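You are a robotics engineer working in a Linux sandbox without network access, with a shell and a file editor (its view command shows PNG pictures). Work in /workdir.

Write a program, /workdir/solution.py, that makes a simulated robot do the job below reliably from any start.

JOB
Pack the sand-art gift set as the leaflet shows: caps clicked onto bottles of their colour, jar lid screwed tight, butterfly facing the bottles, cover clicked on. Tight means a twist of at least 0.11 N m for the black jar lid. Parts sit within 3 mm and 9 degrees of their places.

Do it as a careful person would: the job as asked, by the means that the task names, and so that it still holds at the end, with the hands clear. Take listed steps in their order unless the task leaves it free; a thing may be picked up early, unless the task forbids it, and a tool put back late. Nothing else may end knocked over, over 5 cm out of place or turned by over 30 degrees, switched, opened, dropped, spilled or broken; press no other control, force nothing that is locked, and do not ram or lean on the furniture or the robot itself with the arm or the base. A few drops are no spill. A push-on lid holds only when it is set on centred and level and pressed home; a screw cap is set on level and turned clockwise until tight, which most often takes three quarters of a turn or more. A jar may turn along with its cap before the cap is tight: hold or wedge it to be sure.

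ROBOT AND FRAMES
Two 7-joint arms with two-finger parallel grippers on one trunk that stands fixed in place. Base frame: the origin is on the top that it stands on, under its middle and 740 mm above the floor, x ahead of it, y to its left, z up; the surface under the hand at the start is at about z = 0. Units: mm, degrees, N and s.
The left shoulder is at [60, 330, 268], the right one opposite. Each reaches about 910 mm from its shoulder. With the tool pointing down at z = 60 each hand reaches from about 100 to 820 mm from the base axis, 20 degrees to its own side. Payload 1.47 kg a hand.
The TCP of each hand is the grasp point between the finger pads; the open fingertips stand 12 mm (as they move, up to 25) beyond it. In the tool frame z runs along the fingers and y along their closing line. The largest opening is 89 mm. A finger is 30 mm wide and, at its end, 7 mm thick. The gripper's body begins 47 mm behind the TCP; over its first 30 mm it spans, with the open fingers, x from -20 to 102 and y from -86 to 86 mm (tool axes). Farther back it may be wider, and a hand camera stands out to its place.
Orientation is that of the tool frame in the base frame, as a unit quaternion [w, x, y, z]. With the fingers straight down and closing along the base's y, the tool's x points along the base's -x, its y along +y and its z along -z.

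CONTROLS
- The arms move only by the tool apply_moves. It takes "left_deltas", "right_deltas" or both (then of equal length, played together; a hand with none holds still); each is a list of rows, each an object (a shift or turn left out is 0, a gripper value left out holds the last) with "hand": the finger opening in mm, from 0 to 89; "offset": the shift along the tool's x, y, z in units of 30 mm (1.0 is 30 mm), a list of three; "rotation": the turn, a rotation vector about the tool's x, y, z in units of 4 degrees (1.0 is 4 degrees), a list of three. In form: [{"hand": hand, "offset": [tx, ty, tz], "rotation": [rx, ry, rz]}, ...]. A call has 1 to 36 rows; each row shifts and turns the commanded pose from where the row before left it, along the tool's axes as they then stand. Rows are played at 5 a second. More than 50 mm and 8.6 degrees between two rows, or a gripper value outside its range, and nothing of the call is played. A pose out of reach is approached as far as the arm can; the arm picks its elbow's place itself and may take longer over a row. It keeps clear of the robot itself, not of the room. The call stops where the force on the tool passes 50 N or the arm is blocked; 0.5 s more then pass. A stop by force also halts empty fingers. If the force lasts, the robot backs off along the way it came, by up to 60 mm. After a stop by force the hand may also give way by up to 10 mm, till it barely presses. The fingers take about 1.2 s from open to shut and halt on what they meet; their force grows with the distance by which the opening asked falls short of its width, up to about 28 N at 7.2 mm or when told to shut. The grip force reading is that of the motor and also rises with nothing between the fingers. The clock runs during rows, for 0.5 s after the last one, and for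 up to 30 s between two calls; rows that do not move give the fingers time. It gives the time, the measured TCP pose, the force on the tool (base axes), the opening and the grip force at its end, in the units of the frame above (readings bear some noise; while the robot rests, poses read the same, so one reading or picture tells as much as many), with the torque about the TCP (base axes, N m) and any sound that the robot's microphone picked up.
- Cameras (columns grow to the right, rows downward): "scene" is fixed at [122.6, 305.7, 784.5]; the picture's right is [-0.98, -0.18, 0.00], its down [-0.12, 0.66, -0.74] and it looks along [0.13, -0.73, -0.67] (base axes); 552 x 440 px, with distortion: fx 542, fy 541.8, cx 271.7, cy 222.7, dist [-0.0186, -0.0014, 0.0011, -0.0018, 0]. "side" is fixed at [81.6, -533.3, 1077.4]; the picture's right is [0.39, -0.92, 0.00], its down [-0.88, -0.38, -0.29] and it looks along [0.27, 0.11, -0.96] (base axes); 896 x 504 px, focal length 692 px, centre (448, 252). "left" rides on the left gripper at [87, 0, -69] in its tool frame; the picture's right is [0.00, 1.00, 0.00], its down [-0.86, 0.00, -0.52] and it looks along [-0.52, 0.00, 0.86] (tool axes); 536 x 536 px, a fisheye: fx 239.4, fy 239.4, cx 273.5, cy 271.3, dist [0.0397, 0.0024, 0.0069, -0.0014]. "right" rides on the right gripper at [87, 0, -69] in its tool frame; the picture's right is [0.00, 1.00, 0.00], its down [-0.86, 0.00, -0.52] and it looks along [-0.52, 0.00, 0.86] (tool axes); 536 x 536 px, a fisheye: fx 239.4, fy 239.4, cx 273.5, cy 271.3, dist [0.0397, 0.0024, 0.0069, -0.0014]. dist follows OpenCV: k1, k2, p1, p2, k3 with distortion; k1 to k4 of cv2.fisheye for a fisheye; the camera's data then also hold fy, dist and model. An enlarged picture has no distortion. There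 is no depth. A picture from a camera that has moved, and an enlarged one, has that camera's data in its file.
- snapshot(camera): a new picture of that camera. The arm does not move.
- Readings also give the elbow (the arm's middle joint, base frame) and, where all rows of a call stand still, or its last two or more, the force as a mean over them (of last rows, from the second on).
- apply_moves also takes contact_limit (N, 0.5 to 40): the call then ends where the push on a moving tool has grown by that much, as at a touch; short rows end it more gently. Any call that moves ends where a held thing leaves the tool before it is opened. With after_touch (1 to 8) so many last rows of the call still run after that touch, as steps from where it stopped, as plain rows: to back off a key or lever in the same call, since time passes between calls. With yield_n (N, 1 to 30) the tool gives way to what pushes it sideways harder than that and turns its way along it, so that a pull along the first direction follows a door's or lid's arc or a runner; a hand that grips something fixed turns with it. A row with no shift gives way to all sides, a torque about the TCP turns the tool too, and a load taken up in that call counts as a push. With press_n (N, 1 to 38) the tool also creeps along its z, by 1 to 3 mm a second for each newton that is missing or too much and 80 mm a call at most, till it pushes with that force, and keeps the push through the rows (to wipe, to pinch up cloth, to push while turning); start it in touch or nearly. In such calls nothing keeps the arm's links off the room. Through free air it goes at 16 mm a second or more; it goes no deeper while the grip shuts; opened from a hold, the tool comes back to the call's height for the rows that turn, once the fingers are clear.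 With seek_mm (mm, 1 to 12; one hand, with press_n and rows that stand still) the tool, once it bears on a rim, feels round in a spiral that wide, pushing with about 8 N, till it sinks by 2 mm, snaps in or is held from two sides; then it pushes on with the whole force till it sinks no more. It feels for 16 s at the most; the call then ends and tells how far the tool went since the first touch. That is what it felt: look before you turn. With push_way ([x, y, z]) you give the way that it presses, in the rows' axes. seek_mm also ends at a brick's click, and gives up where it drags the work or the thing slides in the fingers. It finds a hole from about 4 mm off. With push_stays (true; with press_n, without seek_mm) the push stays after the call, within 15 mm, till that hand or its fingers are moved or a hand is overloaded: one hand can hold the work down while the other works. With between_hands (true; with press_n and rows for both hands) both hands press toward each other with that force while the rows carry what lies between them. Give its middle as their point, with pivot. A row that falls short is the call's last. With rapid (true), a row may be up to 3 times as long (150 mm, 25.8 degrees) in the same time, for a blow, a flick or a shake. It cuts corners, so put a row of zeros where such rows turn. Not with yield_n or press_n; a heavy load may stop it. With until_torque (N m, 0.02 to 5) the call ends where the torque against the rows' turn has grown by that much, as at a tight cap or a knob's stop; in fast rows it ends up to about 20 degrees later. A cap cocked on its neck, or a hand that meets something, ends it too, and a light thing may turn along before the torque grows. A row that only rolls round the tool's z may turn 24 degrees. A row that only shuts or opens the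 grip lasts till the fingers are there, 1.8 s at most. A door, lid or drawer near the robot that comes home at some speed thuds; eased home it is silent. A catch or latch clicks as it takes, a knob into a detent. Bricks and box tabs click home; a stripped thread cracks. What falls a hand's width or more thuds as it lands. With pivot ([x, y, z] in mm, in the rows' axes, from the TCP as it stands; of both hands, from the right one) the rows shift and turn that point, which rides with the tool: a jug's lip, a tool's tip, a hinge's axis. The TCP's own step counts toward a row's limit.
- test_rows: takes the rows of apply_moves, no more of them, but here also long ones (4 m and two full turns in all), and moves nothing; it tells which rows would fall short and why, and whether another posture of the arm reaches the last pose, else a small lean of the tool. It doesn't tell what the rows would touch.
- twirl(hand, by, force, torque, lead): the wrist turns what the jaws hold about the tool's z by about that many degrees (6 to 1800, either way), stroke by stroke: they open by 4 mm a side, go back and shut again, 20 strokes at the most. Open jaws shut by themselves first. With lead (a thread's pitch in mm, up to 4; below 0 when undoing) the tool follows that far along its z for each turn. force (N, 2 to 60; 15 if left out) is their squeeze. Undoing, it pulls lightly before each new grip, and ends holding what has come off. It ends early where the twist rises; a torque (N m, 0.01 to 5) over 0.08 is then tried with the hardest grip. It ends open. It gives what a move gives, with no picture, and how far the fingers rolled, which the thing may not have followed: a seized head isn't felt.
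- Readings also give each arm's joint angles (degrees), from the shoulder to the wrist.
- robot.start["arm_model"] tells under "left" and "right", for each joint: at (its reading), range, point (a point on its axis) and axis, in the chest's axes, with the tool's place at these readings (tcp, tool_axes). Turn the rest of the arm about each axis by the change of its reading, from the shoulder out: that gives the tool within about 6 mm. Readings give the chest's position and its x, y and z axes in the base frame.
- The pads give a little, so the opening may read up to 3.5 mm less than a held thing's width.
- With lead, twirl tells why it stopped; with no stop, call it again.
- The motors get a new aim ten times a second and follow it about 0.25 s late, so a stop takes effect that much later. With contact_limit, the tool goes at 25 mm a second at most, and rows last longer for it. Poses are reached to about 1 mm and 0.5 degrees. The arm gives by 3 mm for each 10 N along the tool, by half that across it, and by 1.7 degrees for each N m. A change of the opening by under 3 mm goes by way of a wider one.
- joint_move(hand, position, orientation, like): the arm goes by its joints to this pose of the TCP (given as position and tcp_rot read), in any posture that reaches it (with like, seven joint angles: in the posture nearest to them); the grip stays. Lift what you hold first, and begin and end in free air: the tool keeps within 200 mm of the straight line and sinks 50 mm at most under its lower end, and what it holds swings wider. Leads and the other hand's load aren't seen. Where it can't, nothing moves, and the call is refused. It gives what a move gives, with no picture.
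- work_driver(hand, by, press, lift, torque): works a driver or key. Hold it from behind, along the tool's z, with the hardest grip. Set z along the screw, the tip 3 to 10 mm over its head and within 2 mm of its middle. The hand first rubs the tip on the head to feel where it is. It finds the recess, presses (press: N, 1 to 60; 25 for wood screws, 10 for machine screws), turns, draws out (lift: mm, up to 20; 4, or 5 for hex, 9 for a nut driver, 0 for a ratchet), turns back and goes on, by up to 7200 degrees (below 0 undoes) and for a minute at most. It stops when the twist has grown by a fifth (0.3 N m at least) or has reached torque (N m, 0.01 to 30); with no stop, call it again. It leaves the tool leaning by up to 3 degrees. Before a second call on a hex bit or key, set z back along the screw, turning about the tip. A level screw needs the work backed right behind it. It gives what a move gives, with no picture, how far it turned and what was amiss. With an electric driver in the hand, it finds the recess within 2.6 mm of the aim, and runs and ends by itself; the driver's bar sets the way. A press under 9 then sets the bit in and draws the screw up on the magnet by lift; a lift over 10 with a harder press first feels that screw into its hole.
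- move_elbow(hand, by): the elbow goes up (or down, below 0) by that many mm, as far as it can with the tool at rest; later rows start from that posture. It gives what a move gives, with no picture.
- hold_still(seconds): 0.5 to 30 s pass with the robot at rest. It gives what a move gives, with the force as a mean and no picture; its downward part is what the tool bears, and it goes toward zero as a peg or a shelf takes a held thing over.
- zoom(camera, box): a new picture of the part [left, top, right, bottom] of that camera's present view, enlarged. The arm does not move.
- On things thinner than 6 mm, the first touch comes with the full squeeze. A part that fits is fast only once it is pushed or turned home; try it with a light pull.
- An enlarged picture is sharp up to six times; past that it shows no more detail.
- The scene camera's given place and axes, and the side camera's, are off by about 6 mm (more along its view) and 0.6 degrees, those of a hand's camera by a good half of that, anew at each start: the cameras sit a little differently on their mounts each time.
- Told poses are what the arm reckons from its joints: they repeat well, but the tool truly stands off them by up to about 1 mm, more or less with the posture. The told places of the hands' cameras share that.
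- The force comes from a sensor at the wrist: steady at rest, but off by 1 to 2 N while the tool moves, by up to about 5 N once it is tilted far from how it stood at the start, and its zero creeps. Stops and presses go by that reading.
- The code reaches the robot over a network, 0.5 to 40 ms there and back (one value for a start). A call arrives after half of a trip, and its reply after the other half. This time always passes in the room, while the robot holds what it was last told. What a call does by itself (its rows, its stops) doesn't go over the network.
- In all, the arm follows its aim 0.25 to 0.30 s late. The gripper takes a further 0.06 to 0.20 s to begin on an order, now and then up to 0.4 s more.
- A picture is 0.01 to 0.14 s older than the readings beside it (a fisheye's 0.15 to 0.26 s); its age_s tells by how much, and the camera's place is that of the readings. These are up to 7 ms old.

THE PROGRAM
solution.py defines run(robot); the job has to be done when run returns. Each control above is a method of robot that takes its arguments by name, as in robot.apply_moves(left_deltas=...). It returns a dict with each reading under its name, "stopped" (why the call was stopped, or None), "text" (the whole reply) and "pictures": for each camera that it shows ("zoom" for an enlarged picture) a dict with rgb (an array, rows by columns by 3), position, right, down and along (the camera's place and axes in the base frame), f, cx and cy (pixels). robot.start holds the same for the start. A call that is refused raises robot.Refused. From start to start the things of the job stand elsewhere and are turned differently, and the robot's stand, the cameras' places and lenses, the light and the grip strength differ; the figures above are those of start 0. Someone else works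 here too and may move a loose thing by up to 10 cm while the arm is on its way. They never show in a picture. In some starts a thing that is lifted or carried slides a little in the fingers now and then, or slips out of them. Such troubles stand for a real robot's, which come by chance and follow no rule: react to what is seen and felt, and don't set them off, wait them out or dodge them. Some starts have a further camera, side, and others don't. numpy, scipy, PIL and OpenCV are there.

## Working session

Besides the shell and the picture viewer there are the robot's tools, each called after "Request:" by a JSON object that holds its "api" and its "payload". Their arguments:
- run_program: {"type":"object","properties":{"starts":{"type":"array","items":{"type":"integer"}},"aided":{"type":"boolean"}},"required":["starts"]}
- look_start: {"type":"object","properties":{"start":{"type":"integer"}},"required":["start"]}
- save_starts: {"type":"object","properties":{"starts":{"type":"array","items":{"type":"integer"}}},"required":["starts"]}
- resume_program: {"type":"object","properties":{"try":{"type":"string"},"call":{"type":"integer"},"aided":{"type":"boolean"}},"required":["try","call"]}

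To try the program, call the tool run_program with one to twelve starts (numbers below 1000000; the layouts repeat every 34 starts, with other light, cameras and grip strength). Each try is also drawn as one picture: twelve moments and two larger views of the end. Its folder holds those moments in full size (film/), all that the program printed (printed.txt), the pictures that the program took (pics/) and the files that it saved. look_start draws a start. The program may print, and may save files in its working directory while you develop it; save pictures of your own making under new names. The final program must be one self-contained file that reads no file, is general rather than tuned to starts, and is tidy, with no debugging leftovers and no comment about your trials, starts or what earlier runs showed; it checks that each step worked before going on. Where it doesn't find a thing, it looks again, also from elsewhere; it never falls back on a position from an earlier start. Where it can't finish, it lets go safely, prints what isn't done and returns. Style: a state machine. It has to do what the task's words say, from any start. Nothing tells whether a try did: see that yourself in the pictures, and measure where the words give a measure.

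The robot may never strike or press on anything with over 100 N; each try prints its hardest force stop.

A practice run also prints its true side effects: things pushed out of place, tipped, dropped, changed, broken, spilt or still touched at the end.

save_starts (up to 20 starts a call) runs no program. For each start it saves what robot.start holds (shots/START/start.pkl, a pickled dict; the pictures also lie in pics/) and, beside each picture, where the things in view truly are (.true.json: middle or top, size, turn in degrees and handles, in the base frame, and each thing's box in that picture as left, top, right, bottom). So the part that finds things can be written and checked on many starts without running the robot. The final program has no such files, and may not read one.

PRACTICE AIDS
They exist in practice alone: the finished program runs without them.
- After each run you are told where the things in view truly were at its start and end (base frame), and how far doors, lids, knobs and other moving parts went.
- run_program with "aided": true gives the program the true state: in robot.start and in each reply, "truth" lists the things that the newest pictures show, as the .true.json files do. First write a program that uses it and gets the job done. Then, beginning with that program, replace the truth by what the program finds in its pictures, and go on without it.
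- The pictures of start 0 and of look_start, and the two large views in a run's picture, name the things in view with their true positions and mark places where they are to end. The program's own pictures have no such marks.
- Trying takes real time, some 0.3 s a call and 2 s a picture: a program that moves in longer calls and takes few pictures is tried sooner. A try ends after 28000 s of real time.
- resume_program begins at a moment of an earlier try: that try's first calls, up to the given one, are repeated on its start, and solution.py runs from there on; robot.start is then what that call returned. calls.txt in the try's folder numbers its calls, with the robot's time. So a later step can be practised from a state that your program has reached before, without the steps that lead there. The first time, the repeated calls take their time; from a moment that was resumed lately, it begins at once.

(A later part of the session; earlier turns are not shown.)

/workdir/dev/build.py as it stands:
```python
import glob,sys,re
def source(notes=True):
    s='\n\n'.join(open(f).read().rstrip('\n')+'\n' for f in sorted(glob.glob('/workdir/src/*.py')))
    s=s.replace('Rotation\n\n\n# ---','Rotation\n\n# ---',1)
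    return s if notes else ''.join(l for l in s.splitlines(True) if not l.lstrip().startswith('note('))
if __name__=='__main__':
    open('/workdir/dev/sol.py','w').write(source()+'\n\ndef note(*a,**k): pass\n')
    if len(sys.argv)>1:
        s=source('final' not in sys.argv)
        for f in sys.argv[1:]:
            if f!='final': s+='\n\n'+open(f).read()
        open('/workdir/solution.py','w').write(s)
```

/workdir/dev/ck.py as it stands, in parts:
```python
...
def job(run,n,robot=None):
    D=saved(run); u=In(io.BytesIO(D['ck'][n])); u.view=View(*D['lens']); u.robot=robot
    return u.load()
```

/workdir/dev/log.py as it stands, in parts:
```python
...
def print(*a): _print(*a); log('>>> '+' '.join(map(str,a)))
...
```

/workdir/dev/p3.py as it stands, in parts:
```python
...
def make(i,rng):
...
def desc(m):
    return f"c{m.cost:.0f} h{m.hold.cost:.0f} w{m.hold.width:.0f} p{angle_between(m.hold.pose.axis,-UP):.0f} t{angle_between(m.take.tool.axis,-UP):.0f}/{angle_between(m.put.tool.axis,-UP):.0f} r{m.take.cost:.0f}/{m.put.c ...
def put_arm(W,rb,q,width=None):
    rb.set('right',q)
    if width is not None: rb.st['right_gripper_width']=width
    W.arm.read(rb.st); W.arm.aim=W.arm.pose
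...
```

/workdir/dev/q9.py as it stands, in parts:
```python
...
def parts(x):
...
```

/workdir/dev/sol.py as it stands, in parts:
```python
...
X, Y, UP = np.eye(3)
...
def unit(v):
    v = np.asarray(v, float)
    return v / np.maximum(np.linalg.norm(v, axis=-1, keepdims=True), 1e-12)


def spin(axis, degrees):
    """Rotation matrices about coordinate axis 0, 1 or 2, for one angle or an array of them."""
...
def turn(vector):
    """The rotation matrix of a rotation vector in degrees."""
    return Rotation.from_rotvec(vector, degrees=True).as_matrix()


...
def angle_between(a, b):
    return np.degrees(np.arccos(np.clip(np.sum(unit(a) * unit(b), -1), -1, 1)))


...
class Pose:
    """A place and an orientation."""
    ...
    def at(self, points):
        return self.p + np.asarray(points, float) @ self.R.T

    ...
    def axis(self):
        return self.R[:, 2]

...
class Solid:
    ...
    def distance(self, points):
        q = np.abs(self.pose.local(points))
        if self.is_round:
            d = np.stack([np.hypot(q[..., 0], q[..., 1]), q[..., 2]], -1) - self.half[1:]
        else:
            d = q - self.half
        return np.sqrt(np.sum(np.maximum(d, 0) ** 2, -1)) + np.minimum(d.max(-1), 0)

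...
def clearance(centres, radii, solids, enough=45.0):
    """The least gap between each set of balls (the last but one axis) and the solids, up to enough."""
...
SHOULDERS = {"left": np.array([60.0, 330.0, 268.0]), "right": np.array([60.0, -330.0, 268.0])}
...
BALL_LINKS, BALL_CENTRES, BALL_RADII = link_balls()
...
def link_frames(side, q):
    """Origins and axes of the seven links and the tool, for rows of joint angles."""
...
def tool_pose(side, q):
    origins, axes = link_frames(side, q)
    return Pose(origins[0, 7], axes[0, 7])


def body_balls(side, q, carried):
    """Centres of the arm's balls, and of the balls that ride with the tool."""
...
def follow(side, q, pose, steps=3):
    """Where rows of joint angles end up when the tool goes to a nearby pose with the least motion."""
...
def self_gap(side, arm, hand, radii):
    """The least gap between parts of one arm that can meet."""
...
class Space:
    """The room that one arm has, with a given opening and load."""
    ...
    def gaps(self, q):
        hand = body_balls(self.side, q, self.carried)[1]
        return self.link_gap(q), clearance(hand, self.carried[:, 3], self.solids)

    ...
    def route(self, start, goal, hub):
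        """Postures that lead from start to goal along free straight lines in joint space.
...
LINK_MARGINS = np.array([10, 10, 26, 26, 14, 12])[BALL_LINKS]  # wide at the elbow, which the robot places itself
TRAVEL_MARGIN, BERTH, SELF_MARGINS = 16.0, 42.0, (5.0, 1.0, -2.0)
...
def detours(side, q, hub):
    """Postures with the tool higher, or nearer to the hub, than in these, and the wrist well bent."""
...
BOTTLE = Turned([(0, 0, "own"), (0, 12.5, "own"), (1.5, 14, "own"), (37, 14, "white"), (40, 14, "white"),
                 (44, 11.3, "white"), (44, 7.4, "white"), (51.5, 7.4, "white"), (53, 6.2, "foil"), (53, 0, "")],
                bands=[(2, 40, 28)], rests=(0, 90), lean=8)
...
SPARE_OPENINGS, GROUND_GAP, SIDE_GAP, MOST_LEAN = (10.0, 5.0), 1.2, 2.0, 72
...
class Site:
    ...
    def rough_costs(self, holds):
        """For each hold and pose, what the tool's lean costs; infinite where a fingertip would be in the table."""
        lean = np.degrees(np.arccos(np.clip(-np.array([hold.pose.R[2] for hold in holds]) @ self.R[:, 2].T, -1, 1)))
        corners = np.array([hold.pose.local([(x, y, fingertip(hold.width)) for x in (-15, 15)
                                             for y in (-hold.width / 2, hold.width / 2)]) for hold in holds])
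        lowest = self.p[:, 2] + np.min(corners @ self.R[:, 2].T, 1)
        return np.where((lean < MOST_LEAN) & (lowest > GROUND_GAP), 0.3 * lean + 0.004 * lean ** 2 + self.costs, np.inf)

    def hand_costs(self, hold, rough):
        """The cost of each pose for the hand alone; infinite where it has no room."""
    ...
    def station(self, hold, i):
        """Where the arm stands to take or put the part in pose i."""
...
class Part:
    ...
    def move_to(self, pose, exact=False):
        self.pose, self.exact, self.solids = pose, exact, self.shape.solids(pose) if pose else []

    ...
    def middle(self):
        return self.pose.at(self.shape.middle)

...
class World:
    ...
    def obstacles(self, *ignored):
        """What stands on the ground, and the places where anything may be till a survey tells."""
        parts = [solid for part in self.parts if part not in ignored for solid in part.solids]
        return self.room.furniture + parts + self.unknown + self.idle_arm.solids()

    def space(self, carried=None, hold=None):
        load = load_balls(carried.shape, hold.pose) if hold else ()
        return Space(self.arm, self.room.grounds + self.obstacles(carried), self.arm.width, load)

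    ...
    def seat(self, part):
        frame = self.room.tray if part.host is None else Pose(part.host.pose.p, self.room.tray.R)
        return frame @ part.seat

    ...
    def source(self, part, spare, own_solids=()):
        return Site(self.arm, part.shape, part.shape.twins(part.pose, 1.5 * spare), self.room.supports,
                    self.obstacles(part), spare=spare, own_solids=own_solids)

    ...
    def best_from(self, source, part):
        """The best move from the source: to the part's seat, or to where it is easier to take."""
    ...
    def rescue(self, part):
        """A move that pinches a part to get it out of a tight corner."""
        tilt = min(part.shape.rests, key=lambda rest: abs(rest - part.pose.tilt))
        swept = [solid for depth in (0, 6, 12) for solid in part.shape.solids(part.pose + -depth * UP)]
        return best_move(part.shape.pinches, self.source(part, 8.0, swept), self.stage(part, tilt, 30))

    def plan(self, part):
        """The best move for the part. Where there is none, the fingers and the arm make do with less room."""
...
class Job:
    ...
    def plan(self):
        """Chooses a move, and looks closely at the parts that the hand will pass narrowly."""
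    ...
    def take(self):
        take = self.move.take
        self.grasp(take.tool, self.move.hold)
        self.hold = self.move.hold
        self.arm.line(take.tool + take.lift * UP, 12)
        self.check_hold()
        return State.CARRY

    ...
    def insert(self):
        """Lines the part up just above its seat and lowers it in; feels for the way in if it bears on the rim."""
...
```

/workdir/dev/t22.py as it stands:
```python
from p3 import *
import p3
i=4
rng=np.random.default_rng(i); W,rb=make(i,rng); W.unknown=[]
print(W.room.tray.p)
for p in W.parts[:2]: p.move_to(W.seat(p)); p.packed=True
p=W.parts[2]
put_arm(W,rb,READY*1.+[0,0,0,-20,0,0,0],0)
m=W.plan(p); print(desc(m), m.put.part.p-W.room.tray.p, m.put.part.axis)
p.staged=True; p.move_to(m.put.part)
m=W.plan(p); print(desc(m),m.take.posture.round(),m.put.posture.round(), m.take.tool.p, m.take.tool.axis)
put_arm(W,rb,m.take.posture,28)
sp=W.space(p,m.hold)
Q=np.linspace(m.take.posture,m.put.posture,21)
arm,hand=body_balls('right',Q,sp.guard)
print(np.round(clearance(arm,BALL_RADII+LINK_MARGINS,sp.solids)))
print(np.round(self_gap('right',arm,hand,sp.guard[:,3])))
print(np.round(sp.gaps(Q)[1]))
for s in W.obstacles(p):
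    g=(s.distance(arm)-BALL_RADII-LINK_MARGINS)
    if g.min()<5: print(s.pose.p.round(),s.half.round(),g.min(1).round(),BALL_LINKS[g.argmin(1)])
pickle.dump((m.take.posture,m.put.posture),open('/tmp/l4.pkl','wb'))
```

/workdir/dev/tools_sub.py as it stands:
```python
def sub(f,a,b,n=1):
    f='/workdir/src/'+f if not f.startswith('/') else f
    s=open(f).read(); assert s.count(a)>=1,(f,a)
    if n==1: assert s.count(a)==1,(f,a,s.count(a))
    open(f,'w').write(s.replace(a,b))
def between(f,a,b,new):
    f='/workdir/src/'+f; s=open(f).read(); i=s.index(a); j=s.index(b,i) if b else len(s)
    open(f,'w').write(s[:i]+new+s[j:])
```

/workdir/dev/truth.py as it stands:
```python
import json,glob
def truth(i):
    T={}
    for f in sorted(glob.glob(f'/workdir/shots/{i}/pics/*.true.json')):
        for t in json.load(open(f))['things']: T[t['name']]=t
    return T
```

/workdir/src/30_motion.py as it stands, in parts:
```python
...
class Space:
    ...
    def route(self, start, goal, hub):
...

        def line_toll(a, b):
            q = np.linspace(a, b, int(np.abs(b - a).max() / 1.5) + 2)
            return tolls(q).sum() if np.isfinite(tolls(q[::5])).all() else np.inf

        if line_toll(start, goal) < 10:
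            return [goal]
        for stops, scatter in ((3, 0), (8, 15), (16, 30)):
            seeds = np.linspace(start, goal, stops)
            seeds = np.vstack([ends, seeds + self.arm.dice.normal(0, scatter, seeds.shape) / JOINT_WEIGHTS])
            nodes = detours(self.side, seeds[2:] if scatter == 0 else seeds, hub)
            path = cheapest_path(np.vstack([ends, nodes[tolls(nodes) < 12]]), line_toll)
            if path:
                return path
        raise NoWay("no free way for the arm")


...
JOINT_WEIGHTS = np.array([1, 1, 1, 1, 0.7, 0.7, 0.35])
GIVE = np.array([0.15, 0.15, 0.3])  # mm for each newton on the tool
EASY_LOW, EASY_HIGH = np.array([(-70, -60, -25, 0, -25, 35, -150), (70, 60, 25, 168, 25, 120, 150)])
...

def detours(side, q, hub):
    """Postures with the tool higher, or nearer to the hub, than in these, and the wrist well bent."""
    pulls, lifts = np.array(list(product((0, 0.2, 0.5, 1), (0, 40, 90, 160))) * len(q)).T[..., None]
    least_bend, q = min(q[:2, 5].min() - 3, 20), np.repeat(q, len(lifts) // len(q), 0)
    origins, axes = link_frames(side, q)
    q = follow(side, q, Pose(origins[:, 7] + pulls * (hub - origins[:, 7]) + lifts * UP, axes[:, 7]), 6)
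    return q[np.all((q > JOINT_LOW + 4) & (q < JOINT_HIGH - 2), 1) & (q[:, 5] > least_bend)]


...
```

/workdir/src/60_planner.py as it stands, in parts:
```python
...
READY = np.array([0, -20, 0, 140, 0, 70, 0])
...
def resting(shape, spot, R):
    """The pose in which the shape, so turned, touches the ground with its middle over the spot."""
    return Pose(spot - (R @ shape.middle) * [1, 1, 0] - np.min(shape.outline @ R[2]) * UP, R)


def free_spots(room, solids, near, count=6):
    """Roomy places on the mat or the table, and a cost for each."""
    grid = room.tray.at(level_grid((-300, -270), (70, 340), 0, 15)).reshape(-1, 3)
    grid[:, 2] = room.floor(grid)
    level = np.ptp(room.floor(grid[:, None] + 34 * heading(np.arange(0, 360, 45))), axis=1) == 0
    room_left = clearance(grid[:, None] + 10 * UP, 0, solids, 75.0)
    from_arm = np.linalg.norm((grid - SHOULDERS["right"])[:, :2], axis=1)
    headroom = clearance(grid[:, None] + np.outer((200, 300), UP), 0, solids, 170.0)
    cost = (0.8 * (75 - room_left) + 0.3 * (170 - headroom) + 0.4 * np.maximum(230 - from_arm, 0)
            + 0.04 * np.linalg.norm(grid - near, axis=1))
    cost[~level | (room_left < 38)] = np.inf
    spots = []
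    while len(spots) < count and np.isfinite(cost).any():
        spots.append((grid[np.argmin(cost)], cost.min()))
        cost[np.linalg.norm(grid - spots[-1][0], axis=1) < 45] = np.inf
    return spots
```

```bash
cd /workdir/dev && cat >> t22.py <<'EOF'
hub=W.room.tray.at((-80,20,260))
ends=np.array([m.take.posture,m.put.posture])
nodes=detours('right',ends[[0,0]],hub)[:16]
for q in nodes:
    Q=np.linspace(ends[0],q,15); l,h=sp.gaps(Q); arm,hand=body_balls('right',Q,sp.guard)
    Q2=np.linspace(q,ends[1],40); l2,h2=sp.gaps(Q2)
    print(q.round(),tool_pose('right',q).p.round(),l.min().round(),h.min().round(),'end',l[-1].round(),h[-1].round(),'| on',l2.min().round(),h2.min().round())
print(W.arm.self_margin)
print(sp.route(ends[0],ends[1],hub))
EOF
time python3 t22.py | tail -22
```

```text
[ 45.  28.  10. -14. -35. -27. -34. -16.  12.  44.  45.  45.  45.  45.  45.  45.  45.  45.  45.  45.  45.]
[36. 50. 58. 63. 70. 78. 83. 87. 87. 87. 87. 87. 87. 87. 86. 86. 86. 86. 86. 86. 85.]
[ 36.  32.  16.   2. -11. -15. -17.  -0.  16.  26.  15.   1. -16. -22.  -9.  13.  23.  19.  24.  12.  19.]
[-20.   0.  95.] [100.  50.  95.] [ 48.  28.  10.  -6. -18. -27. -34. -16.  12.  44.  76. 111. 146. 161. 158. 156. 153. 152. 151. 150. 150.] [5 5 5 5 5 5 5 5 5 5 5 5 5 1 1 1 1 1 1 1 1]
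[-80.   0. 475.] [ 80.  35. 475.] [ 57.  36.  10. -14. -35. -24.  11.  40.  66.  97. 124. 147. 166. 163. 159. 157. 156. 156. 156. 157. 159.] [5 5 5 5 5 5 5 5 5 5 3 3 1 1 1 1 1 1 1 1 1]
[ 91. -20.  35. 174. -35.  58. 150.] [ 108. -152.   69.] 31.0 36.0 end 31.0 36.0 | on -37.0 -22.0
[ 98. -33.  31. 174. -27.  66. 139.] [ 108. -153.  109.] -1.0 34.0 end -1.0 36.0 | on -34.0 -5.0
[101. -44.  28. 171. -24.  77. 129.] [ 108. -153.  159.] -41.0 28.0 end -41.0 36.0 | on -41.0 11.0
[102. -53.  24. 164. -25.  89. 120.] [ 108. -153.  229.] -67.0 16.0 end -67.0 45.0 | on -67.0 12.0
[ 98. -52.  23. 179. -30.  73. 124.] [ 154. -160.  147.] -69.0 31.0 end -69.0 45.0 | on -69.0 12.0
[100. -60.  20. 174. -30.  83. 116.] [ 154. -160.  197.] -88.0 26.0 end -88.0 45.0 | on -88.0 13.0
[ 99. -63.  17. 165. -32.  92. 108.] [ 154. -161.  267.] -96.0 13.0 end -96.0 45.0 | on -96.0 14.0
[ 90. -74.   7. 173. -43.  85.  97.] [ 222. -173.  255.] -122.0 23.0 end -122.0 45.0 | on -122.0 17.0
[ 91. -71.   6. 162. -45.  92.  92.] [ 222. -173.  325.] -115.0 10.0 end -115.0 45.0 | on -115.0 17.0
[ 61. -70. -14. 173. -64.  58.  81.] [ 336. -192.  260.] -127.0 18.0 end -127.0 45.0 | on -127.0 19.0
[ 70. -71. -14. 167. -63.  68.  79.] [ 336. -192.  300.] -135.0 14.0 end -135.0 45.0 | on -135.0 19.0
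[ 77. -70. -14. 159. -61.  77.  77.] [ 336. -193.  350.] -132.0 7.0 end -132.0 45.0 | on -132.0 19.0
[ 83. -67. -12. 146. -60.  86.  74.] [ 336. -193.  420.] -117.0 -3.0 end -117.0 45.0 | on -117.0 19.0
[ 91. -20.  35. 174. -35.  58. 150.] [ 108. -152.   69.] 31.0 36.0 end 31.0 36.0 | on -37.0 -22.0
[ 98. -33.  31. 174. -27.  66. 139.] [ 108. -153.  109.] -1.0 34.0 end -1.0 36.0 | on -34.0 -5.0
[101. -44.  28. 171. -24.  77. 129.] [ 108. -153.  159.] -41.0 28.0 end -41.0 36.0 | on -41.0 11.0
5.0Traceback (most recent call last):
  File "/workdir/dev/t22.py", line 31, in <module>
    print(sp.route(ends[0],ends[1],hub))
          ~~~~~~~~^^^^^^^^^^^^^^^^^^^^^
  File "/workdir/dev/sol.py", line 400, in route
    raise NoWay("no free way for the arm")
sol.NoWay: no free way for the arm

real	0m16.625s
user	0m17.290s
sys	0m0.050s
```

```bash
cd /workdir/dev && cat > /tmp/ed.py <<'EOF'
import sys; sys.path.insert(0,'/workdir/dev')
from tools_sub import *
sub('30_motion.py','''            seeds = np.linspace(start, goal, stops)
            seeds = np.vstack([ends, seeds + self.arm.dice.normal(0, scatter, seeds.shape) / JOINT_WEIGHTS])
            nodes = detours(self.side, seeds[2:] if scatter == 0 else seeds, hub)
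''','''            seeds = np.linspace(start, goal, stops)
            scattered = seeds + self.arm.dice.normal(0, scatter, seeds.shape) / JOINT_WEIGHTS
            nodes = detours(self.side, scattered, scattered, hub)
            if scatter:
                own = np.repeat(ends, 4, 0)
                eased = own + np.tile(np.linspace(0, 0.6, 4), 2)[:, None] * (own.clip(-20, 20) - own) * ELBOW_SWING
                nodes = np.vstack([nodes, detours(self.side, own, eased, hub)])
''')
sub('30_motion.py','''def detours(side, q, hub):
    """Postures with the tool higher, or nearer to the hub, than in these, and the wrist well bent."""
    pulls, lifts = np.array(list(product((0, 0.2, 0.5, 1), (0, 40, 90, 160))) * len(q)).T[..., None]
    least_bend, q = min(q[:2, 5].min() - 3, 20), np.repeat(q, len(lifts) // len(q), 0)
    origins, axes = link_frames(side, q)
    q = follow(side, q, Pose(origins[:, 7] + pulls * (hub - origins[:, 7]) + lifts * UP, axes[:, 7]), 6)
''','''def detours(side, q, like, hub):
    """Postures with the tool higher, or nearer to the hub, than in q, and the wrist well bent."""
    pulls, lifts = np.array(list(product((0, 0.2, 0.5, 1), (0, 40, 90, 160))) * len(q)).T[..., None]
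    least_bend = min(q[:, 5].min() - 3, 20)
    q, like = (np.repeat(rows, len(lifts) // len(rows), 0) for rows in (q, like))
    origins, axes = link_frames(side, q)
    q = follow(side, like, Pose(origins[:, 7] + pulls * (hub - origins[:, 7]) + lifts * UP, axes[:, 7]), 6)
''')
sub('30_motion.py','''GIVE = np''','''ELBOW_SWING = np.array([1, 1, 1, 0, 1, 0, 0])
GIVE = np''')
EOF
cp -r ../src /tmp/src_before_route && python3 /tmp/ed.py && cd .. && python3 dev/build.py && cd dev && sed -i 's/detours(.right.,ends\[\[0,0\]\],hub)\[:16\]/detours("right",ends[[0]],ends[[0]]+0.6*(ends[[0]].clip(-20,20)-ends[[0]])*ELBOW_SWING,hub)/' t22.py && time python3 t22.py | tail -20
```

```text
c92 h12 w28 p120 t30/30 r11/13 [-258.5   60.    14. ] [-1.  0.  0.]
c167 h28 w28 p40 t50/40 r61/21 [ 91. -20.  35. 174. -35.  58. 150.] [ -1.  11.  -2. 125.  35.  72.  38.] [ 108.12 -152.5    29.07] [ 0.77 -0.   -0.64]
[ 45.  28.  10. -14. -35. -27. -34. -16.  12.  44.  45.  45.  45.  45.  45.  45.  45.  45.  45.  45.  45.]
[36. 50. 58. 63. 70. 78. 83. 87. 87. 87. 87. 87. 87. 87. 86. 86. 86. 86. 86. 86. 85.]
[ 36.  32.  16.   2. -11. -15. -17.  -0.  16.  26.  15.   1. -16. -22.  -9.  13.  23.  19.  24.  12.  19.]
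[-20.   0.  95.] [100.  50.  95.] [ 48.  28.  10.  -6. -18. -27. -34. -16.  12.  44.  76. 111. 146. 161. 158. 156. 153. 152. 151. 150. 150.] [5 5 5 5 5 5 5 5 5 5 5 5 5 1 1 1 1 1 1 1 1]
[-80.   0. 475.] [ 80.  35. 475.] [ 57.  36.  10. -14. -35. -24.  11.  40.  66.  97. 124. 147. 166. 163. 159. 157. 156. 156. 156. 157. 159.] [5 5 5 5 5 5 5 5 5 5 3 3 1 1 1 1 1 1 1 1 1]
[ 80. -24.  49. 174. -28.  55. 145.] [ 108. -153.   69.] 11.0 36.0 end 11.0 36.0 | on -39.0 -18.0
[ 89. -37.  43. 175. -20.  64. 133.] [ 108. -153.  109.] -20.0 35.0 end -20.0 36.0 | on -35.0 -9.0
[ 93. -48.  38. 172. -18.  74. 123.] [ 108. -153.  159.] -59.0 28.0 end -59.0 36.0 | on -59.0 11.0
[ 93. -57.  33. 165. -20.  86. 113.] [ 108. -153.  229.] -84.0 16.0 end -84.0 45.0 | on -84.0 12.0
[ 91. -64.  29. 175. -24.  79. 109.] [ 154. -161.  197.] -100.0 27.0 end -100.0 45.0 | on -100.0 13.0
[ 89. -67.  24. 166. -27.  87. 101.] [ 154. -161.  267.] -107.0 14.0 end -107.0 45.0 | on -107.0 14.0
[ 80. -77.  14. 174. -37.  79.  91.] [ 222. -173.  255.] -128.0 23.0 end -128.0 45.0 | on -128.0 17.0
[ 79. -73.  12. 163. -39.  85.  85.] [ 222. -172.  325.] -122.0 11.0 end -122.0 45.0 | on -122.0 17.0
[ 53. -69.  -8. 174. -58.  51.  77.] [ 336. -192.  260.] -110.0 17.0 end -110.0 45.0 | on -110.0 19.0
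[ 57. -69.  -8. 168. -55.  58.  74.] [ 336. -193.  300.] -118.0 15.0 end -118.0 45.0 | on -118.0 19.0
[ 61. -68.  -7. 160. -53.  65.  71.] [ 336. -193.  350.] -119.0 5.0 end -119.0 45.0 | on -119.0 19.0
[ 65. -64.  -6. 148. -51.  73.  66.] [ 336. -193.  420.] -111.0 -3.0 end -111.0 45.0 | on -111.0 19.0
5.0Traceback (most recent call last):
  File "/workdir/dev/t22.py", line 31, in <module>
    print(sp.route(ends[0],ends[1],hub))
          ~~~~~~~~^^^^^^^^^^^^^^^^^^^^^
  File "/workdir/dev/sol.py", line 404, in route
    raise NoWay("no free way for the arm")
sol.NoWay: no free way for the arm

real	0m23.160s
user	0m23.195s
sys	0m0.137s
```

```bash
cd /workdir/dev && cp /tmp/src_before_route/30_motion.py ../src/30_motion.py && cat > /tmp/ed.py <<'EOF'
import sys; sys.path.insert(0,'/workdir/dev')
from tools_sub import *
sub('30_motion.py','''            nodes = detours(self.side, seeds[2:] if scatter == 0 else seeds, hub)
''','''            nodes = np.vstack([detours(self.side, seeds[2:] if scatter == 0 else seeds, hub),
                               *(detours(self.side, ends, hub, share) for share in (0.3, 0.6, 1) if scatter)])
''')
sub('30_motion.py','''def detours(side, q, hub):
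    """Postures with the tool higher, or nearer to the hub, than in these, and the wrist well bent."""
''','''def detours(side, q, hub, righting=0.0):
    """Postures with the tool higher, or nearer to the hub, than in these, and so much of its lean taken out."""
''')
sub('30_motion.py','''    q = follow(side, q, Pose(origins[:, 7] + pulls * (hub - origins[:, 7]) + lifts * UP, axes[:, 7]), 6)
''','''    p, R = origins[:, 7], axes[:, 7]
    R = turn(righting * unit(np.cross(R[..., 2], -UP)) * angle_between(R[..., 2], -UP)[:, None]) @ R
    q = follow(side, q, Pose(p + pulls * (hub - p) + lifts * UP, R), 6)
''')
sub('60_planner.py','''    from_arm = np.linalg.norm((grid - SHOULDERS["right"])[:, :2], axis=1)
''','''    from_arm, from_trunk = (np.linalg.norm((grid - post)[:, :2], axis=1) for post in (SHOULDERS["right"], 0))
''')
sub('60_planner.py','''0.4 * np.maximum(230 - from_arm, 0)
            + 0.04''','''0.4 * np.maximum(230 - from_arm, 0)
            + 0.4 * np.maximum(280 - from_trunk, 0) + 0.04''')
EOF
python3 /tmp/ed.py && cd .. && python3 dev/build.py && cd dev && cat > t22b.py <<'EOF'
from p3 import *
i=4
rng=np.random.default_rng(i); W,rb=make(i,rng); W.unknown=[]
for p in W.parts[:2]: p.move_to(W.seat(p)); p.packed=True
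p=W.parts[2]
put_arm(W,rb,READY*1.+[0,0,0,-20,0,0,0],0)
p.staged=True; p.move_to(resting(BOTTLE,W.room.tray.p+[-285,60,0],spin(2,180)@spin(1,90)))
m=W.plan(p); print(desc(m),m.seats,m.take.posture.round(),m.put.posture.round(), m.take.tool.p, m.take.tool.axis)
put_arm(W,rb,m.take.posture,28)
sp=W.space(p,m.hold); t=time.time()
print(np.round(sp.route(m.take.posture,m.put.posture,W.room.tray.at((-80,20,260)))),time.time()-t)
EOF
python3 t22b.py; (python3 p3.py 4 0 3 6 10 11 12 > /tmp/p3a.txt 2>&1 & python3 p3.py 14 15 17 22 28 32 13 9 > /tmp/p3b.txt 2>&1; wait); cat /tmp/p3a.txt /tmp/p3b.txt | cut -c1-190
```

```text
c167 h28 w28 p40 t50/40 r61/21 True [ 91. -20.  35. 174. -35.  58. 150.] [ -1.  11.  -2. 125.  35.  72.  38.] [ 108.12 -152.5    29.07] [ 0.77 -0.   -0.64]
4 yellow bottle [-259. -255.   14.] 90 stage 90 [  47. -203.] c102 h6 w28 p100 t10/10 r45/18 o10 20.0  
4 yellow bottle [  60. -180.   26.] 90 direct c136 h29 w28 p50 t40/50 r20/28 o10 2.4  
4 green bottle [-244.  -91.   14.] 90 stage 90 [  47. -203.] c123 h3 w28 p110 t20/20 r35/39 o10 12.5  
4 green bottle [  60. -180.   26.] 90 direct c132 h29 w28 p50 t40/50 r20/26 o10 2.4  
4 red cap [ 116. -311.   17.] 35 stage 0 [  45. -180.] c255 h133 w6 p50 t33/50 r43/25 o10 8.6  
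4 time 72
0 yellow bottle [ 153. -277.   14.] 90 stage 90 [-162. -240.] c88 h38 w28 p90 t15/0 r18/15 o10 2.1  
0 yellow bottle [-135. -240.   26.] 90 direct c120 h23 w28 p60 t30/60 r14/25 o10 0.6  
0 time 26
3 red bottle [-262.  -13.   14.] 90 stage 0 [ -75. -195.] c160 h42 w28 p40 t52/40 r60/9 o10 6.1  
3 lid [-219.  -88.   14.] 25 stage 0 [ -90. -195.] c98 h28 w40 p40 t17/40 r31/8 o10 2.9  
3 time 35
6 red bottle [-241. -220.   14.] 90 stage 90 [-103. -203.] c67 h1 w28 p110 t20/20 r30/16 o10 9.6  
6 red bottle [ -90. -180.   26.] 90 direct c129 h28 w28 p40 t50/40 r29/16 o10 0.8  
6 pink bottle [-248. -272.   14.] 90 stage 90 [ -13. -203.] c129 h45 w28 p110 t25/20 r41/21 o10 4.4  
6 pink bottle [   0. -180.   26.] 90 direct c130 h28 w28 p40 t50/40 r25/20 o10 0.7  
6 time 41
10 red bottle [ 141. -301.   14.] 90 stage 90 [-133. -188.] c138 h47 w53 p90 t8/0 r43/35 o5 3.8  
10 red bottle [-120. -165.   26.] 90 direct c131 h28 w28 p40 t50/40 r31/16 o10 1.7  
10 funnel [-232.   39.   14.] 68 direct c167 h10 w40 p60 t28/60 r55/46 o10 10.8  
10 time 40
11 pink bottle [ 148. -316.   13.] 90 stage 90 [-173.  -77.] c170 h89 w44 p90 t15/15 r32/9 o8 19.7  
11 pink bottle [-150.  -90.   26.] 90 direct c144 h28 w28 p40 t50/40 r39/20 o10 2.8  
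11 blue cap [-231. -328.   10.] 90 stage 90 [  39. -206.] c512 h142 w14 p95 t18/5 r352/9 o8 13.5 [-12. -17. -14. 166. 135. -28.  90.] 
   route approach blue cap: t2.3 len200 hops3 berth45 q6min-28
   route carry blue cap: t1.1 len186 hops3 berth37 q6min-28
11 blue cap [  45. -195.   23.] 90 stage 25 [  48. -190.] c93 h17 w22 p40 t50/15 r27/10 o10 1.6  
11 lid [-215. -198.   14.] 27 stage 0 [-135. -180.] c103 h28 w40 p40 t16/40 r33/6 o10 2.2  
11 time 68
12 pink bottle [-261. -310.   13.] 89 stage 90 [-116. -195.] c176 h46 w53 p90 t15/0 r104/11 o10 2.0 [ -37.  -28.  -45.  171.  -59.   25. -122.] 
12 pink bottle [ -90. -195.   26.] 90 direct c132 h28 w28 p40 t50/40 r29/14 o10 1.7  
12 green cap [-240. -111.   11.] 90 stage 90 [-178. -225.] c88 h40 w25 p90 t30/0 r16/17 o10 3.8  
12 green cap [-165. -225.   23.] 90 stage 25 [-162. -185.] c92 h17 w22 p40 t50/15 r27/10 o10 1.6  
12 time 30
14 green bottle [-242. -304.   26.] 0 direct c159 h40 w28 p40 t40/40 r53/13 o10 5.6  
14 blue bottle [-241. -247.   14.] 90 stage 90 [ -43. -203.] c76 h1 w28 p110 t20/20 r46/13 o10 5.2  
14 blue bottle [ -30. -180.   26.] 90 direct c127 h23 w28 p60 t30/60 r11/38 o10 0.7  
14 blue cap [-226.  -62.   12.] 0 stage 0 [ -60. -195.] c614 h141 w17 p20 t20/20 r446/8 o8 28.2 [  59.  -11.   23.  165.  165.  -40. -122.] 
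   NO ROUTE approach blue cap [ -1. -30.  -4. 169.  18.  71.  90.] [  59.  -11.   23.  165.  165.  -40. -122.]
   NO ROUTE carry blue cap [  59.  -11.   23.  165.  165.  -40. -122.] [ -8. -12.  -1. 153. -15.  55.  62.]
14 pink cap [  32. -312.   25.] 0 stage 0 [ -15. -195.] c143 h24 w22 p30 t30/30 r70/7 o10 1.4  
14 time 77
15 green bottle [ 144. -251.   14.] 90 stage 90 [  47. -233.] c33 h4 w28 p90 t0/0 r15/13 o10 1.8  
15 green bottle [  60. -210.   26.] 90 direct c131 h29 w28 p50 t40/50 r27/18 o10 3.4  
15 yellow cap [-233.   64.   12.] 0 stage 0 [-165. -135.] c108 h37 w22 p40 t40/40 r18/9 o10 3.5  
15 blue cap [-223. -318.   12.] 0 stage 0 [-165. -135.] c377 h141 w6 p20 t20/20 r204/7 o10 1.8 [ -63.  -21.  -10.  174.  -32.    8. -146.] 
   route approach blue cap: t0.2 len186 hops3 berth45 q6min8
   route carry blue cap: t0.1 len117 hops3 berth39 q6min8
15 time 33
17 red bottle [-253. -284.   14.] 90 stage 90 [ -43. -203.] c148 h51 w28 p110 t25/20 r43/19 o10 5.4  
17 red bottle [ -30. -180.   26.] 90 direct c124 h28 w28 p40 t50/40 r24/16 o10 0.7  
17 blue cap [ -63. -312.   25.] 0 direct c183 h24 w22 p20 t20/20 r126/9 o10 1.3 [ -81.  -21.   60.  161.   -2.   22. -110.] 
17 funnel [-232.  286.   14.] 68 stage 0 [-135. -165.] c110 h5 w40 p70 t2/70 r20/53 o10 4.0  
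17 time 32
22 red bottle [-236.  -76.   14.] 90 stage 90 [-128. -178.] c81 h12 w28 p120 t30/30 r7/31 o10 7.4  
22 red bottle [-105. -165.   26.] 90 direct c123 h28 w28 p40 t50/40 r26/13 o10 0.6  
22 time 28
28 yellow bottle [-253. -126.   14.] 90 stage 90 [  17. -188.] c96 h9 w28 p110 t20/20 r47/22 o10 19.2  
28 yellow bottle [  30. -165.   26.] 90 direct c129 h28 w28 p40 t50/40 r22/23 o10 0.9  
28 yellow cap [-229.  154.   11.] 90 stage 90 [  39. -191.] c46 h7 w22 p90 t0/0 r22/14 o10 1.8  
28 yellow cap [  45. -180.   23.] 90 stage 25 [  50. -183.] c92 h17 w22 p40 t50/15 r27/10 o10 1.4  
28 blue cap [-248.  -52.    9.] 127 stage 90 [ -26. -171.] c145 h44 w22 p90 t46/0 r23/9 o10 15.8  
28 blue cap [ -15. -165.   23.] 90 stage 25 [  48. -175.] c96 h33 w22 p60 t30/35 r10/19 o10 1.9  
28 time 64
32 yellow bottle [ 128. -311.   14.] 90 stage 90 [  60. -206.] c120 h47 w56 p85 t22/15 r17/23 o8 19.1  
32 yellow bottle [  60. -180.   26.] 90 direct c146 h23 w28 p60 t30/60 r28/38 o10 2.5  
32 green cap [-247.   10.    9.] 127 stage 90 [-111. -191.] c80 h11 w22 p100 t30/10 r20/25 o10 2.8  
32 green cap [-105. -180.   23.] 90 stage 25 [ -55. -192.] c87 h8 w22 p80 t10/55 r10/29 o10 1.5  
32 time 54
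13 jar [ 153. -276.   19.] 91 stage 90 [ -78. -206.] c62 h12 w38 p90 t15/0 r15/11 o10 2.2  
13 jar [ -60. -195.   31.] 90 stage 0 [ -60. -195.] c76 h2 w38 p50 t40/50 r12/19 o10 2.1  
13 time 28
9 red cap [-240. -278.   12.] 0 stage 0 [-120. -180.] c99 h22 w22 p30 t30/30 r34/7 o10 2.9  
9 pink cap [-228. -318.   12.] 0 stage 0 [-120. -180.] c548 h141 w6 p20 t20/20 r381/7 o10 1.6 [ -6. -17.   0. 168. 141. -32. 118.] 
   route approach pink cap: t2.5 len214 hops3 berth41 q6min-32
   route carry pink cap: t3.0 len193 hops2 berth44 q6min-32
9 jar [-249. -174.   21.] 0 stage 0 [-120. -180.] c82 h2 w38 p30 t30/30 r49/7 o10 9.9  
9 tube [-245.  236.    9.] 90 stage 90 [-104. -212.] c47 h7 w18 p90 t0/0 r54/11 o10 1.5  
9 tube [ -75. -195.   21.] 90 direct c136 h44 w18 p40 t50/40 r33/13 o10 5.0  
9 time 50Traceback (most recent call last):
  File "/workdir/dev/t22b.py", line 11, in <module>
    print(np.round(sp.route(m.take.posture,m.put.posture,W.room.tray.at((-80,20,260)))),time.time()-t)
                   ~~~~~~~~^^^^^^^^^^^^^^^^^^^^^^^^^^^^^^^^^^^^^^^^^^^^^^^^^^^^^^^^^^^
  File "/workdir/dev/sol.py", line 401, in route
    raise NoWay("no free way for the arm")
sol.NoWay: no free way for the arm
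```

```bash
cd /workdir && ls runs | awk -F'start' '{ if ($2 % 34 == 14) print }'; for d in $(ls -d runs/* | awk -F'start' '{ if ($2 % 34 == 14) print }' | tail -2); do echo == $d; grep -A14 'PLAN blue cap' $d/log.txt | cut -c1-200 | head -50; tail -3 $d/printed.txt; done
```

```text
018_start14
033_start150
036_start184
== runs/033_start150
[444 p95 t566 cpu96] PLAN blue cap
  plan move=c115 h38 w6 p40 t40/40 r26/8 lift40/40 open16 stage0[ -60. -195.   12.] doubtful=jar
  inspect jar err[0.8 0.2 0. ] tilt 1/0 edges=0.81 paint=0.72
  settled jar err[ 0.7  0.3 -0. ] tilt 0/0 
  plan move=c115 h38 w6 p40 t40/40 r26/8 lift40/40 open16 stage0[ -60. -195.   12.] doubtful=None
[450 p97 t576 cpu105] APPROACH blue cap
    !! joint_move refused: it found no way there; nothing moved
    !! joint_move refused: it found no way there; nothing moved
    !! joint_move refused: it found no way there; nothing moved
    !! joint_move refused: it found no way there; nothing moved
    !! joint_move refused: it found no way there; nothing moved
    !! joint_move refused: it found no way there; nothing moved
>>> APPROACH, blue cap: the arm does not get there
[453 p97 t584 cpu105] RECOVER blue cap
[454 p97 t586 cpu105] SURVEY blue cap
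--
[484 p106 t626 cpu116] PLAN blue cap
  plan move=c116 h38 w6 p40 t40/40 r24/8 lift70/40 open16 stage0[ -60. -195.   12.] doubtful=jar
  inspect jar err[ 0.7 -0.1 -0.3] tilt 1/0 edges=0.83 paint=0.75
  settled jar err[ 0.7 -0.1 -0.1] tilt 0/0 
  plan move=c116 h38 w6 p40 t40/40 r24/8 lift70/40 open16 stage0[ -60. -195.   12.] doubtful=brush
  inspect brush err[0.6 0.3 0.2] tilt 0/0 edges=0.91 paint=0.83
  settled brush err[0.6 0.3 0.1] tilt 0/0 
  plan move=c115 h38 w6 p40 t40/40 r24/8 lift70/40 open16 stage0[ -60. -195.   12.] doubtful=None
[496 p110 t649 cpu131] APPROACH blue cap
  refit err[-0.3 -0.1 -0.5] tilt 0/0 edges=0.99 paint=0.72 shift=[-0.65 -0.91 -0.  ]
  gone shares={'jar': 0.78, 'funnel': 0.7, 'brush': 0.58}
[501 p112 t658 cpu132] TAKE blue cap
>>> TAKE, blue cap: the hand was stopped in free air
[502 p112 t659 cpu132] RECOVER blue cap
[503 p112 t661 cpu132] SURVEY blue cap
--
[533 p121 t703 cpu142] PLAN blue cap
  plan move=c140 h39 w6 p30 t30/30 r68/6 lift40/40 open16 stage0[ -60. -195.   12.] doubtful=None
[533 p121 t703 cpu147] APPROACH blue cap
    !! joint_move refused: it found no way there; nothing moved
    !! joint_move refused: it found no way there; nothing moved
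    !! joint_move refused: it found no way there; nothing moved
    !! joint_move refused: it found no way there; nothing moved
    !! joint_move refused: it found no way there; nothing moved
    !! joint_move refused: it found no way there; nothing moved
    !! joint_move refused: it found no way there; nothing moved
    !! joint_move refused: it found no way there; nothing moved
    !! joint_move refused: it found no way there; nothing moved
    !! joint_move refused: it found no way there; nothing moved
    !! joint_move refused: it found no way there; nothing moved
    !! joint_move refused: it found no way there; nothing moved
--
[569 p130 t760 cpu157] PLAN blue cap
  plan move=c128 h38 w6 p40 t40/40 r43/8 lift40/40 open16 stage0[ -60. -195.   12.] doubtful=jar
APPROACH, blue cap: the arm does not get there
APPROACH, blue cap: the arm does not get there
Not done: blue cap, pink cap, jar, lid, funnel, tube, brush, card, cover
== runs/036_start184
[427 p88 t523 cpu59] PLAN blue cap
  plan move=c338 h153 w6 p30 t30/30 r144/16 lift40/40 open12 stage0[ -60. -195.   12.] doubtful=None
[427 p88 t523 cpu85] APPROACH blue cap
  refit err[ 0.2  0.  -0.5] tilt 0/0 edges=0.99 paint=0.90 shift=[ 0.64  0.43 -0.  ]
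  gone shares={'jar': 0.31, 'funnel': 0.0, 'brush': 0.8}
[433 p90 t554 cpu85] TAKE blue cap
  grasp err[ 1.2  0.  -0.5] tilt 0/0 width=5.60 wanted=6.50 force=[-0.4 -0.4 -0.1]
[440 p90 t562 cpu85] CARRY blue cap
  in hand err[ 0.1  0.2 -0.1] tilt 0/1 unmoved=0.99 share=1.00 x=[ 0.3   0.04  0.05  0.85 -0.02]
[444 p91 t566 cpu85] SET_DOWN blue cap
[447 p91 t571 cpu85] RELEASE blue cap
[449 p91 t574 cpu85] CHOOSE blue cap
[449 p91 t574 cpu85] INSPECT blue cap
  inspect err[-0.3  0.   0. ] tilt 0/0 edges=0.91 paint=0.95
  settled err[-0.3 -0.1 -0.3] tilt 0/0 
[456 p93 t584 cpu86] PLAN blue cap
  plan move=c43 h9 w22 p0 t0/0 r16/8 lift40/40 open32 seat doubtful=None
[456 p93 t584 cpu87] APPROACH blue cap
  refit err[-0.6  0.2 -0.3] tilt 0/0 edges=0.96 paint=0.91 shift=[-0.36  0.26  0.  ]
  gone shares={'pink cap': 0.91, 'jar': 0.66, 'lid': 0.95, 'brush': 0.85}
[462 p95 t591 cpu87] TAKE blue cap
  grasp err[-0.6  1.2 -0.3] tilt 0/0 width=22.10 wanted=22 force=[-0.4 -0.6  0. ]
[469 p95 t600 cpu87] CARRY blue cap
  in hand err[-0.1 -0.6 -0.7] tilt 0/0 unmoved=0.92 share=0.91 x=[-1.03  0.19  0.08 -0.1   0.02]
[473 p96 t604 cpu87] INSERT blue cap
  in hand err[-0.5 -0.8 -0.2] tilt 0/0 unmoved=0.91 share=0.91 x=[-0.96  0.12  0.08  0.09  0.03]
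  seat share=0.93 x=[-0.09 -0.25]
    !! heard snap in apply_moves
  insert err[-1.  -0.1 -0.9] tilt 0/0 short=-0.16 force=[-0.5  0.2  1.5] sounds=snap
[482 p97 t613 cpu88] CLICK blue cap
The gift set is packed.
```

```bash
cd /workdir/dev && cat ck.py && cat > t23.py <<'EOF'
from p3 import *
i=14
rng=np.random.default_rng(i); W,rb=make(i,rng); W.unknown=[]
for p in W.parts[:8]: p.move_to(W.seat(p)); p.packed=True
p=W.parts[8]; print(p.name,p.pose.p, W.room.tray.p)
put_arm(W,rb,READY*1.+[0,0,0,-20,0,0,0],0)
for W.arm.self_margin in SELF_MARGINS:
  for spare in SPARE_OPENINGS:
    m=W.best_from(W.source(p,spare),p)
    print(W.arm.self_margin,spare,m and (desc(m),m.take.posture.round()))
  m=W.rescue(p); print(' rescue',m and (desc(m),m.take.posture.round()))
EOF
time python3 t23.py
```

```text
"""load a Job checkpoint offline"""
from lib import *
import io,sol,time
class In(pickle.Unpickler):
    def persistent_load(s,n):
        if n=='SPY': return s.robot
        return s.view if n=='view' else State[n[6:]] if n.startswith('state ') else getattr(sol,n)
_D={}
def saved(run):
    if run not in _D: _D[run]=pickle.load(open(glob.glob(f'/workdir/runs/{run}*')[0]+'/saved.pkl','rb'))
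    return _D[run]
def job(run,n,robot=None):
    D=saved(run); u=In(io.BytesIO(D['ck'][n])); u.view=View(*D['lens']); u.robot=robot
    return u.load()
blue cap [ 140. -274.    0.] [ 366.  -212.5    0. ]
5.0 10.0 None
5.0 5.0 None
 rescue None
1.0 10.0 None
1.0 5.0 None
 rescue ('c614 h141 w17 p20 t20/20 r446/8', array([  59.,  -11.,   23.,  165.,  165.,  -40., -122.]))
-2.0 10.0 ('c503 h145 w6 p20 t20/20 r333/5', array([ 160.,  109., -106.,  173.,   57.,  120.,  -66.]))
-2.0 5.0 ('c616 h141 w6 p20 t20/20 r454/6', array([ 38.,  -7.,  31., 161., 171., -43., 158.]))
 rescue ('c608 h141 w17 p20 t20/20 r440/8', array([  59.,  -11.,   23.,  165.,  165.,  -40., -122.]))
real	0m39.622s
user	0m40.212s
sys	0m0.290s
```

```bash
cd /workdir/dev && cat > t24.py <<'EOF'
from ck import *
J=job('036_start184',433); W=J.world; m=J.move; p=J.part
print(m.take.posture.round(),m.take.tool.p,m.take.tool.axis,m.take.lift,W.arm.self_margin,p.pose.p)
sp=Space(W.arm,W.room.grounds+W.obstacles(),m.take.opening)
q=m.take.posture[None]
for lift in (40,20,0):
    q=follow('right',q,m.take.tool+lift*UP)
    arm,hand=body_balls('right',q,sp.guard)
    print(lift,q.round(),'room',clearance(arm,BALL_RADII+LINK_MARGINS,sp.solids).round(1),'self',self_gap('right',arm,hand,sp.guard[:,3]).round(1))
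    for s in sp.solids:
        g=(s.distance(arm)-BALL_RADII-LINK_MARGINS)
        if g.min()<5: print('  ',s.pose.p.round(),s.half.round(),g.min(1).round(),BALL_LINKS[g.argmin(1)],g.argmin(1))
t=time.time(); W.arm.shunned=[]; m=W.plan(p); print(m.cost,m.take.posture.round(),W.arm.self_margin,time.time()-t)
EOF
time python3 t24.py; cat t19.py | head -40
```

```text
[ 48. -42.  25. 177.   3.  69. 150.] [ 139.56 -255.64   36.74] [ 0.02 -0.5  -0.87] 40.0 1.0 [ 140.19 -273.97    0.04]
40 [[ 48. -42.  25. 177.   3.  69. 150.]] room [11.2] self [3.4]
20 [[ 47. -36.  27. 178.   3.  62. 152.]] room [29.2] self [5.2]
0 [[ 45. -29.  29. 179.   2.  55. 154.]] room [45.] self [2.]
508.2754860081133 [ 167.  107. -106.  174.   56.  117.  -70.] -2.0 28.07099199295044
from ck import *
for run,ns in (('038_start232',(153,159,160,161)),('038_start242',(218,225,227,228,229,230,231,232,233,235,236))):
    for n in ns:
        J=job(run,n); a=J.arm; R=J.world.room
        arm,hand=body_balls('right',a.q,guard_balls(a.width))
        best=[]
        for k,s in enumerate(R.furniture+J.idle_arm.solids()):
            d=s.distance(arm[0])-BALL_RADII; best.append((d.min().round(0),k,BALL_LINKS[d.argmin()],arm[0][d.argmin()].round(0).tolist()))
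        best.sort()
        print(run[-3:],n,J.state.name,a.q.round(0),'goal',a.goal.round(0),'tool',a.pose.p.round(0),'F',a.force,best[:2],'self',self_gap('right',arm,hand,guard_balls(a.width)[:,3]).round(0))
    print(R.tray.p)
real	0m28.515s
user	0m29.709s
sys	0m0.220s
```

```bash
cd /workdir/dev && cat > t24.py <<'EOF'
from ck import *
J=job('036_start184',433); W=J.world; m=J.move; p=J.part; W.arm.shunned=[]
for W.arm.self_margin in (1,-2):
  for spare in (10,5):
    src=W.source(p,spare)
    rough=src.rough_costs([m.hold])[0]; hc=src.hand_costs(m.hold,rough)
    print(W.arm.self_margin,spare,'finite',np.isfinite(hc).sum(),len(hc))
    for i in np.nonzero(np.isfinite(hc))[0]:
        s=src.station(m.hold,i)
        if s.posture is not None or angle_between(s.tool.axis,m.take.tool.axis)<5: print('  ',i,hc[i].round(),s.tool.axis.round(2),s.lift,s.cost,None if s.posture is None else s.posture.round())
for o in W.parts:
    if not o.packed and np.linalg.norm(o.middle-p.middle)<200: print(o.name,o.middle.round(),o.exact)
EOF
time python3 t24.py; git -C /workdir log --oneline 2>/dev/null | head -3; ls /tmp/src_* -d
```

```text
1 10 finite 12 24
   10 13.0 [ 0.1  -0.49 -0.87] 40.0 inf None
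1 5 finite 26 48
   18 14.0 [-0.04 -0.5  -0.87] 40.0 inf None
   19 13.0 [ 0.03 -0.5  -0.87] 40.0 139.16053690853272 [ 50. -42.  24. 177.   2.  69. 150.]
   20 13.0 [ 0.1  -0.49 -0.87] 40.0 318.13656368265487 [-155.   72. -110.  176.   40.   84.  114.]
-2 10 finite 12 24
   10 13.0 [ 0.1  -0.49 -0.87] 40.0 316.1741907942752 [-155.   72. -110.  176.   40.   84.  114.]
-2 5 finite 26 48
   18 14.0 [-0.04 -0.5  -0.87] 40.0 120.30941919284396 [ 41. -41.  29. 176.   6.  69. 150.]
   19 13.0 [ 0.03 -0.5  -0.87] 40.0 121.1605369085327 [ 50. -42.  24. 177.   2.  69. 150.]
   20 13.0 [ 0.1  -0.49 -0.87] 40.0 312.13656368265487 [-155.   72. -110.  176.   40.   84.  114.]
   21 13.0 [ 0.16 -0.47 -0.87] 40.0 311.2407326759981 [-148.   76. -109.  177.   42.   87.  110.]
blue cap [ 140. -274.   13.] True
jar [ 214. -310.   33.] False
funnel [ 148. -133.   22.] True
brush [ 221. -225.   47.] True
/tmp/src_before_route
/tmp/src_before_sm
real	0m0.757s
user	0m0.899s
sys	0m0.056s
```

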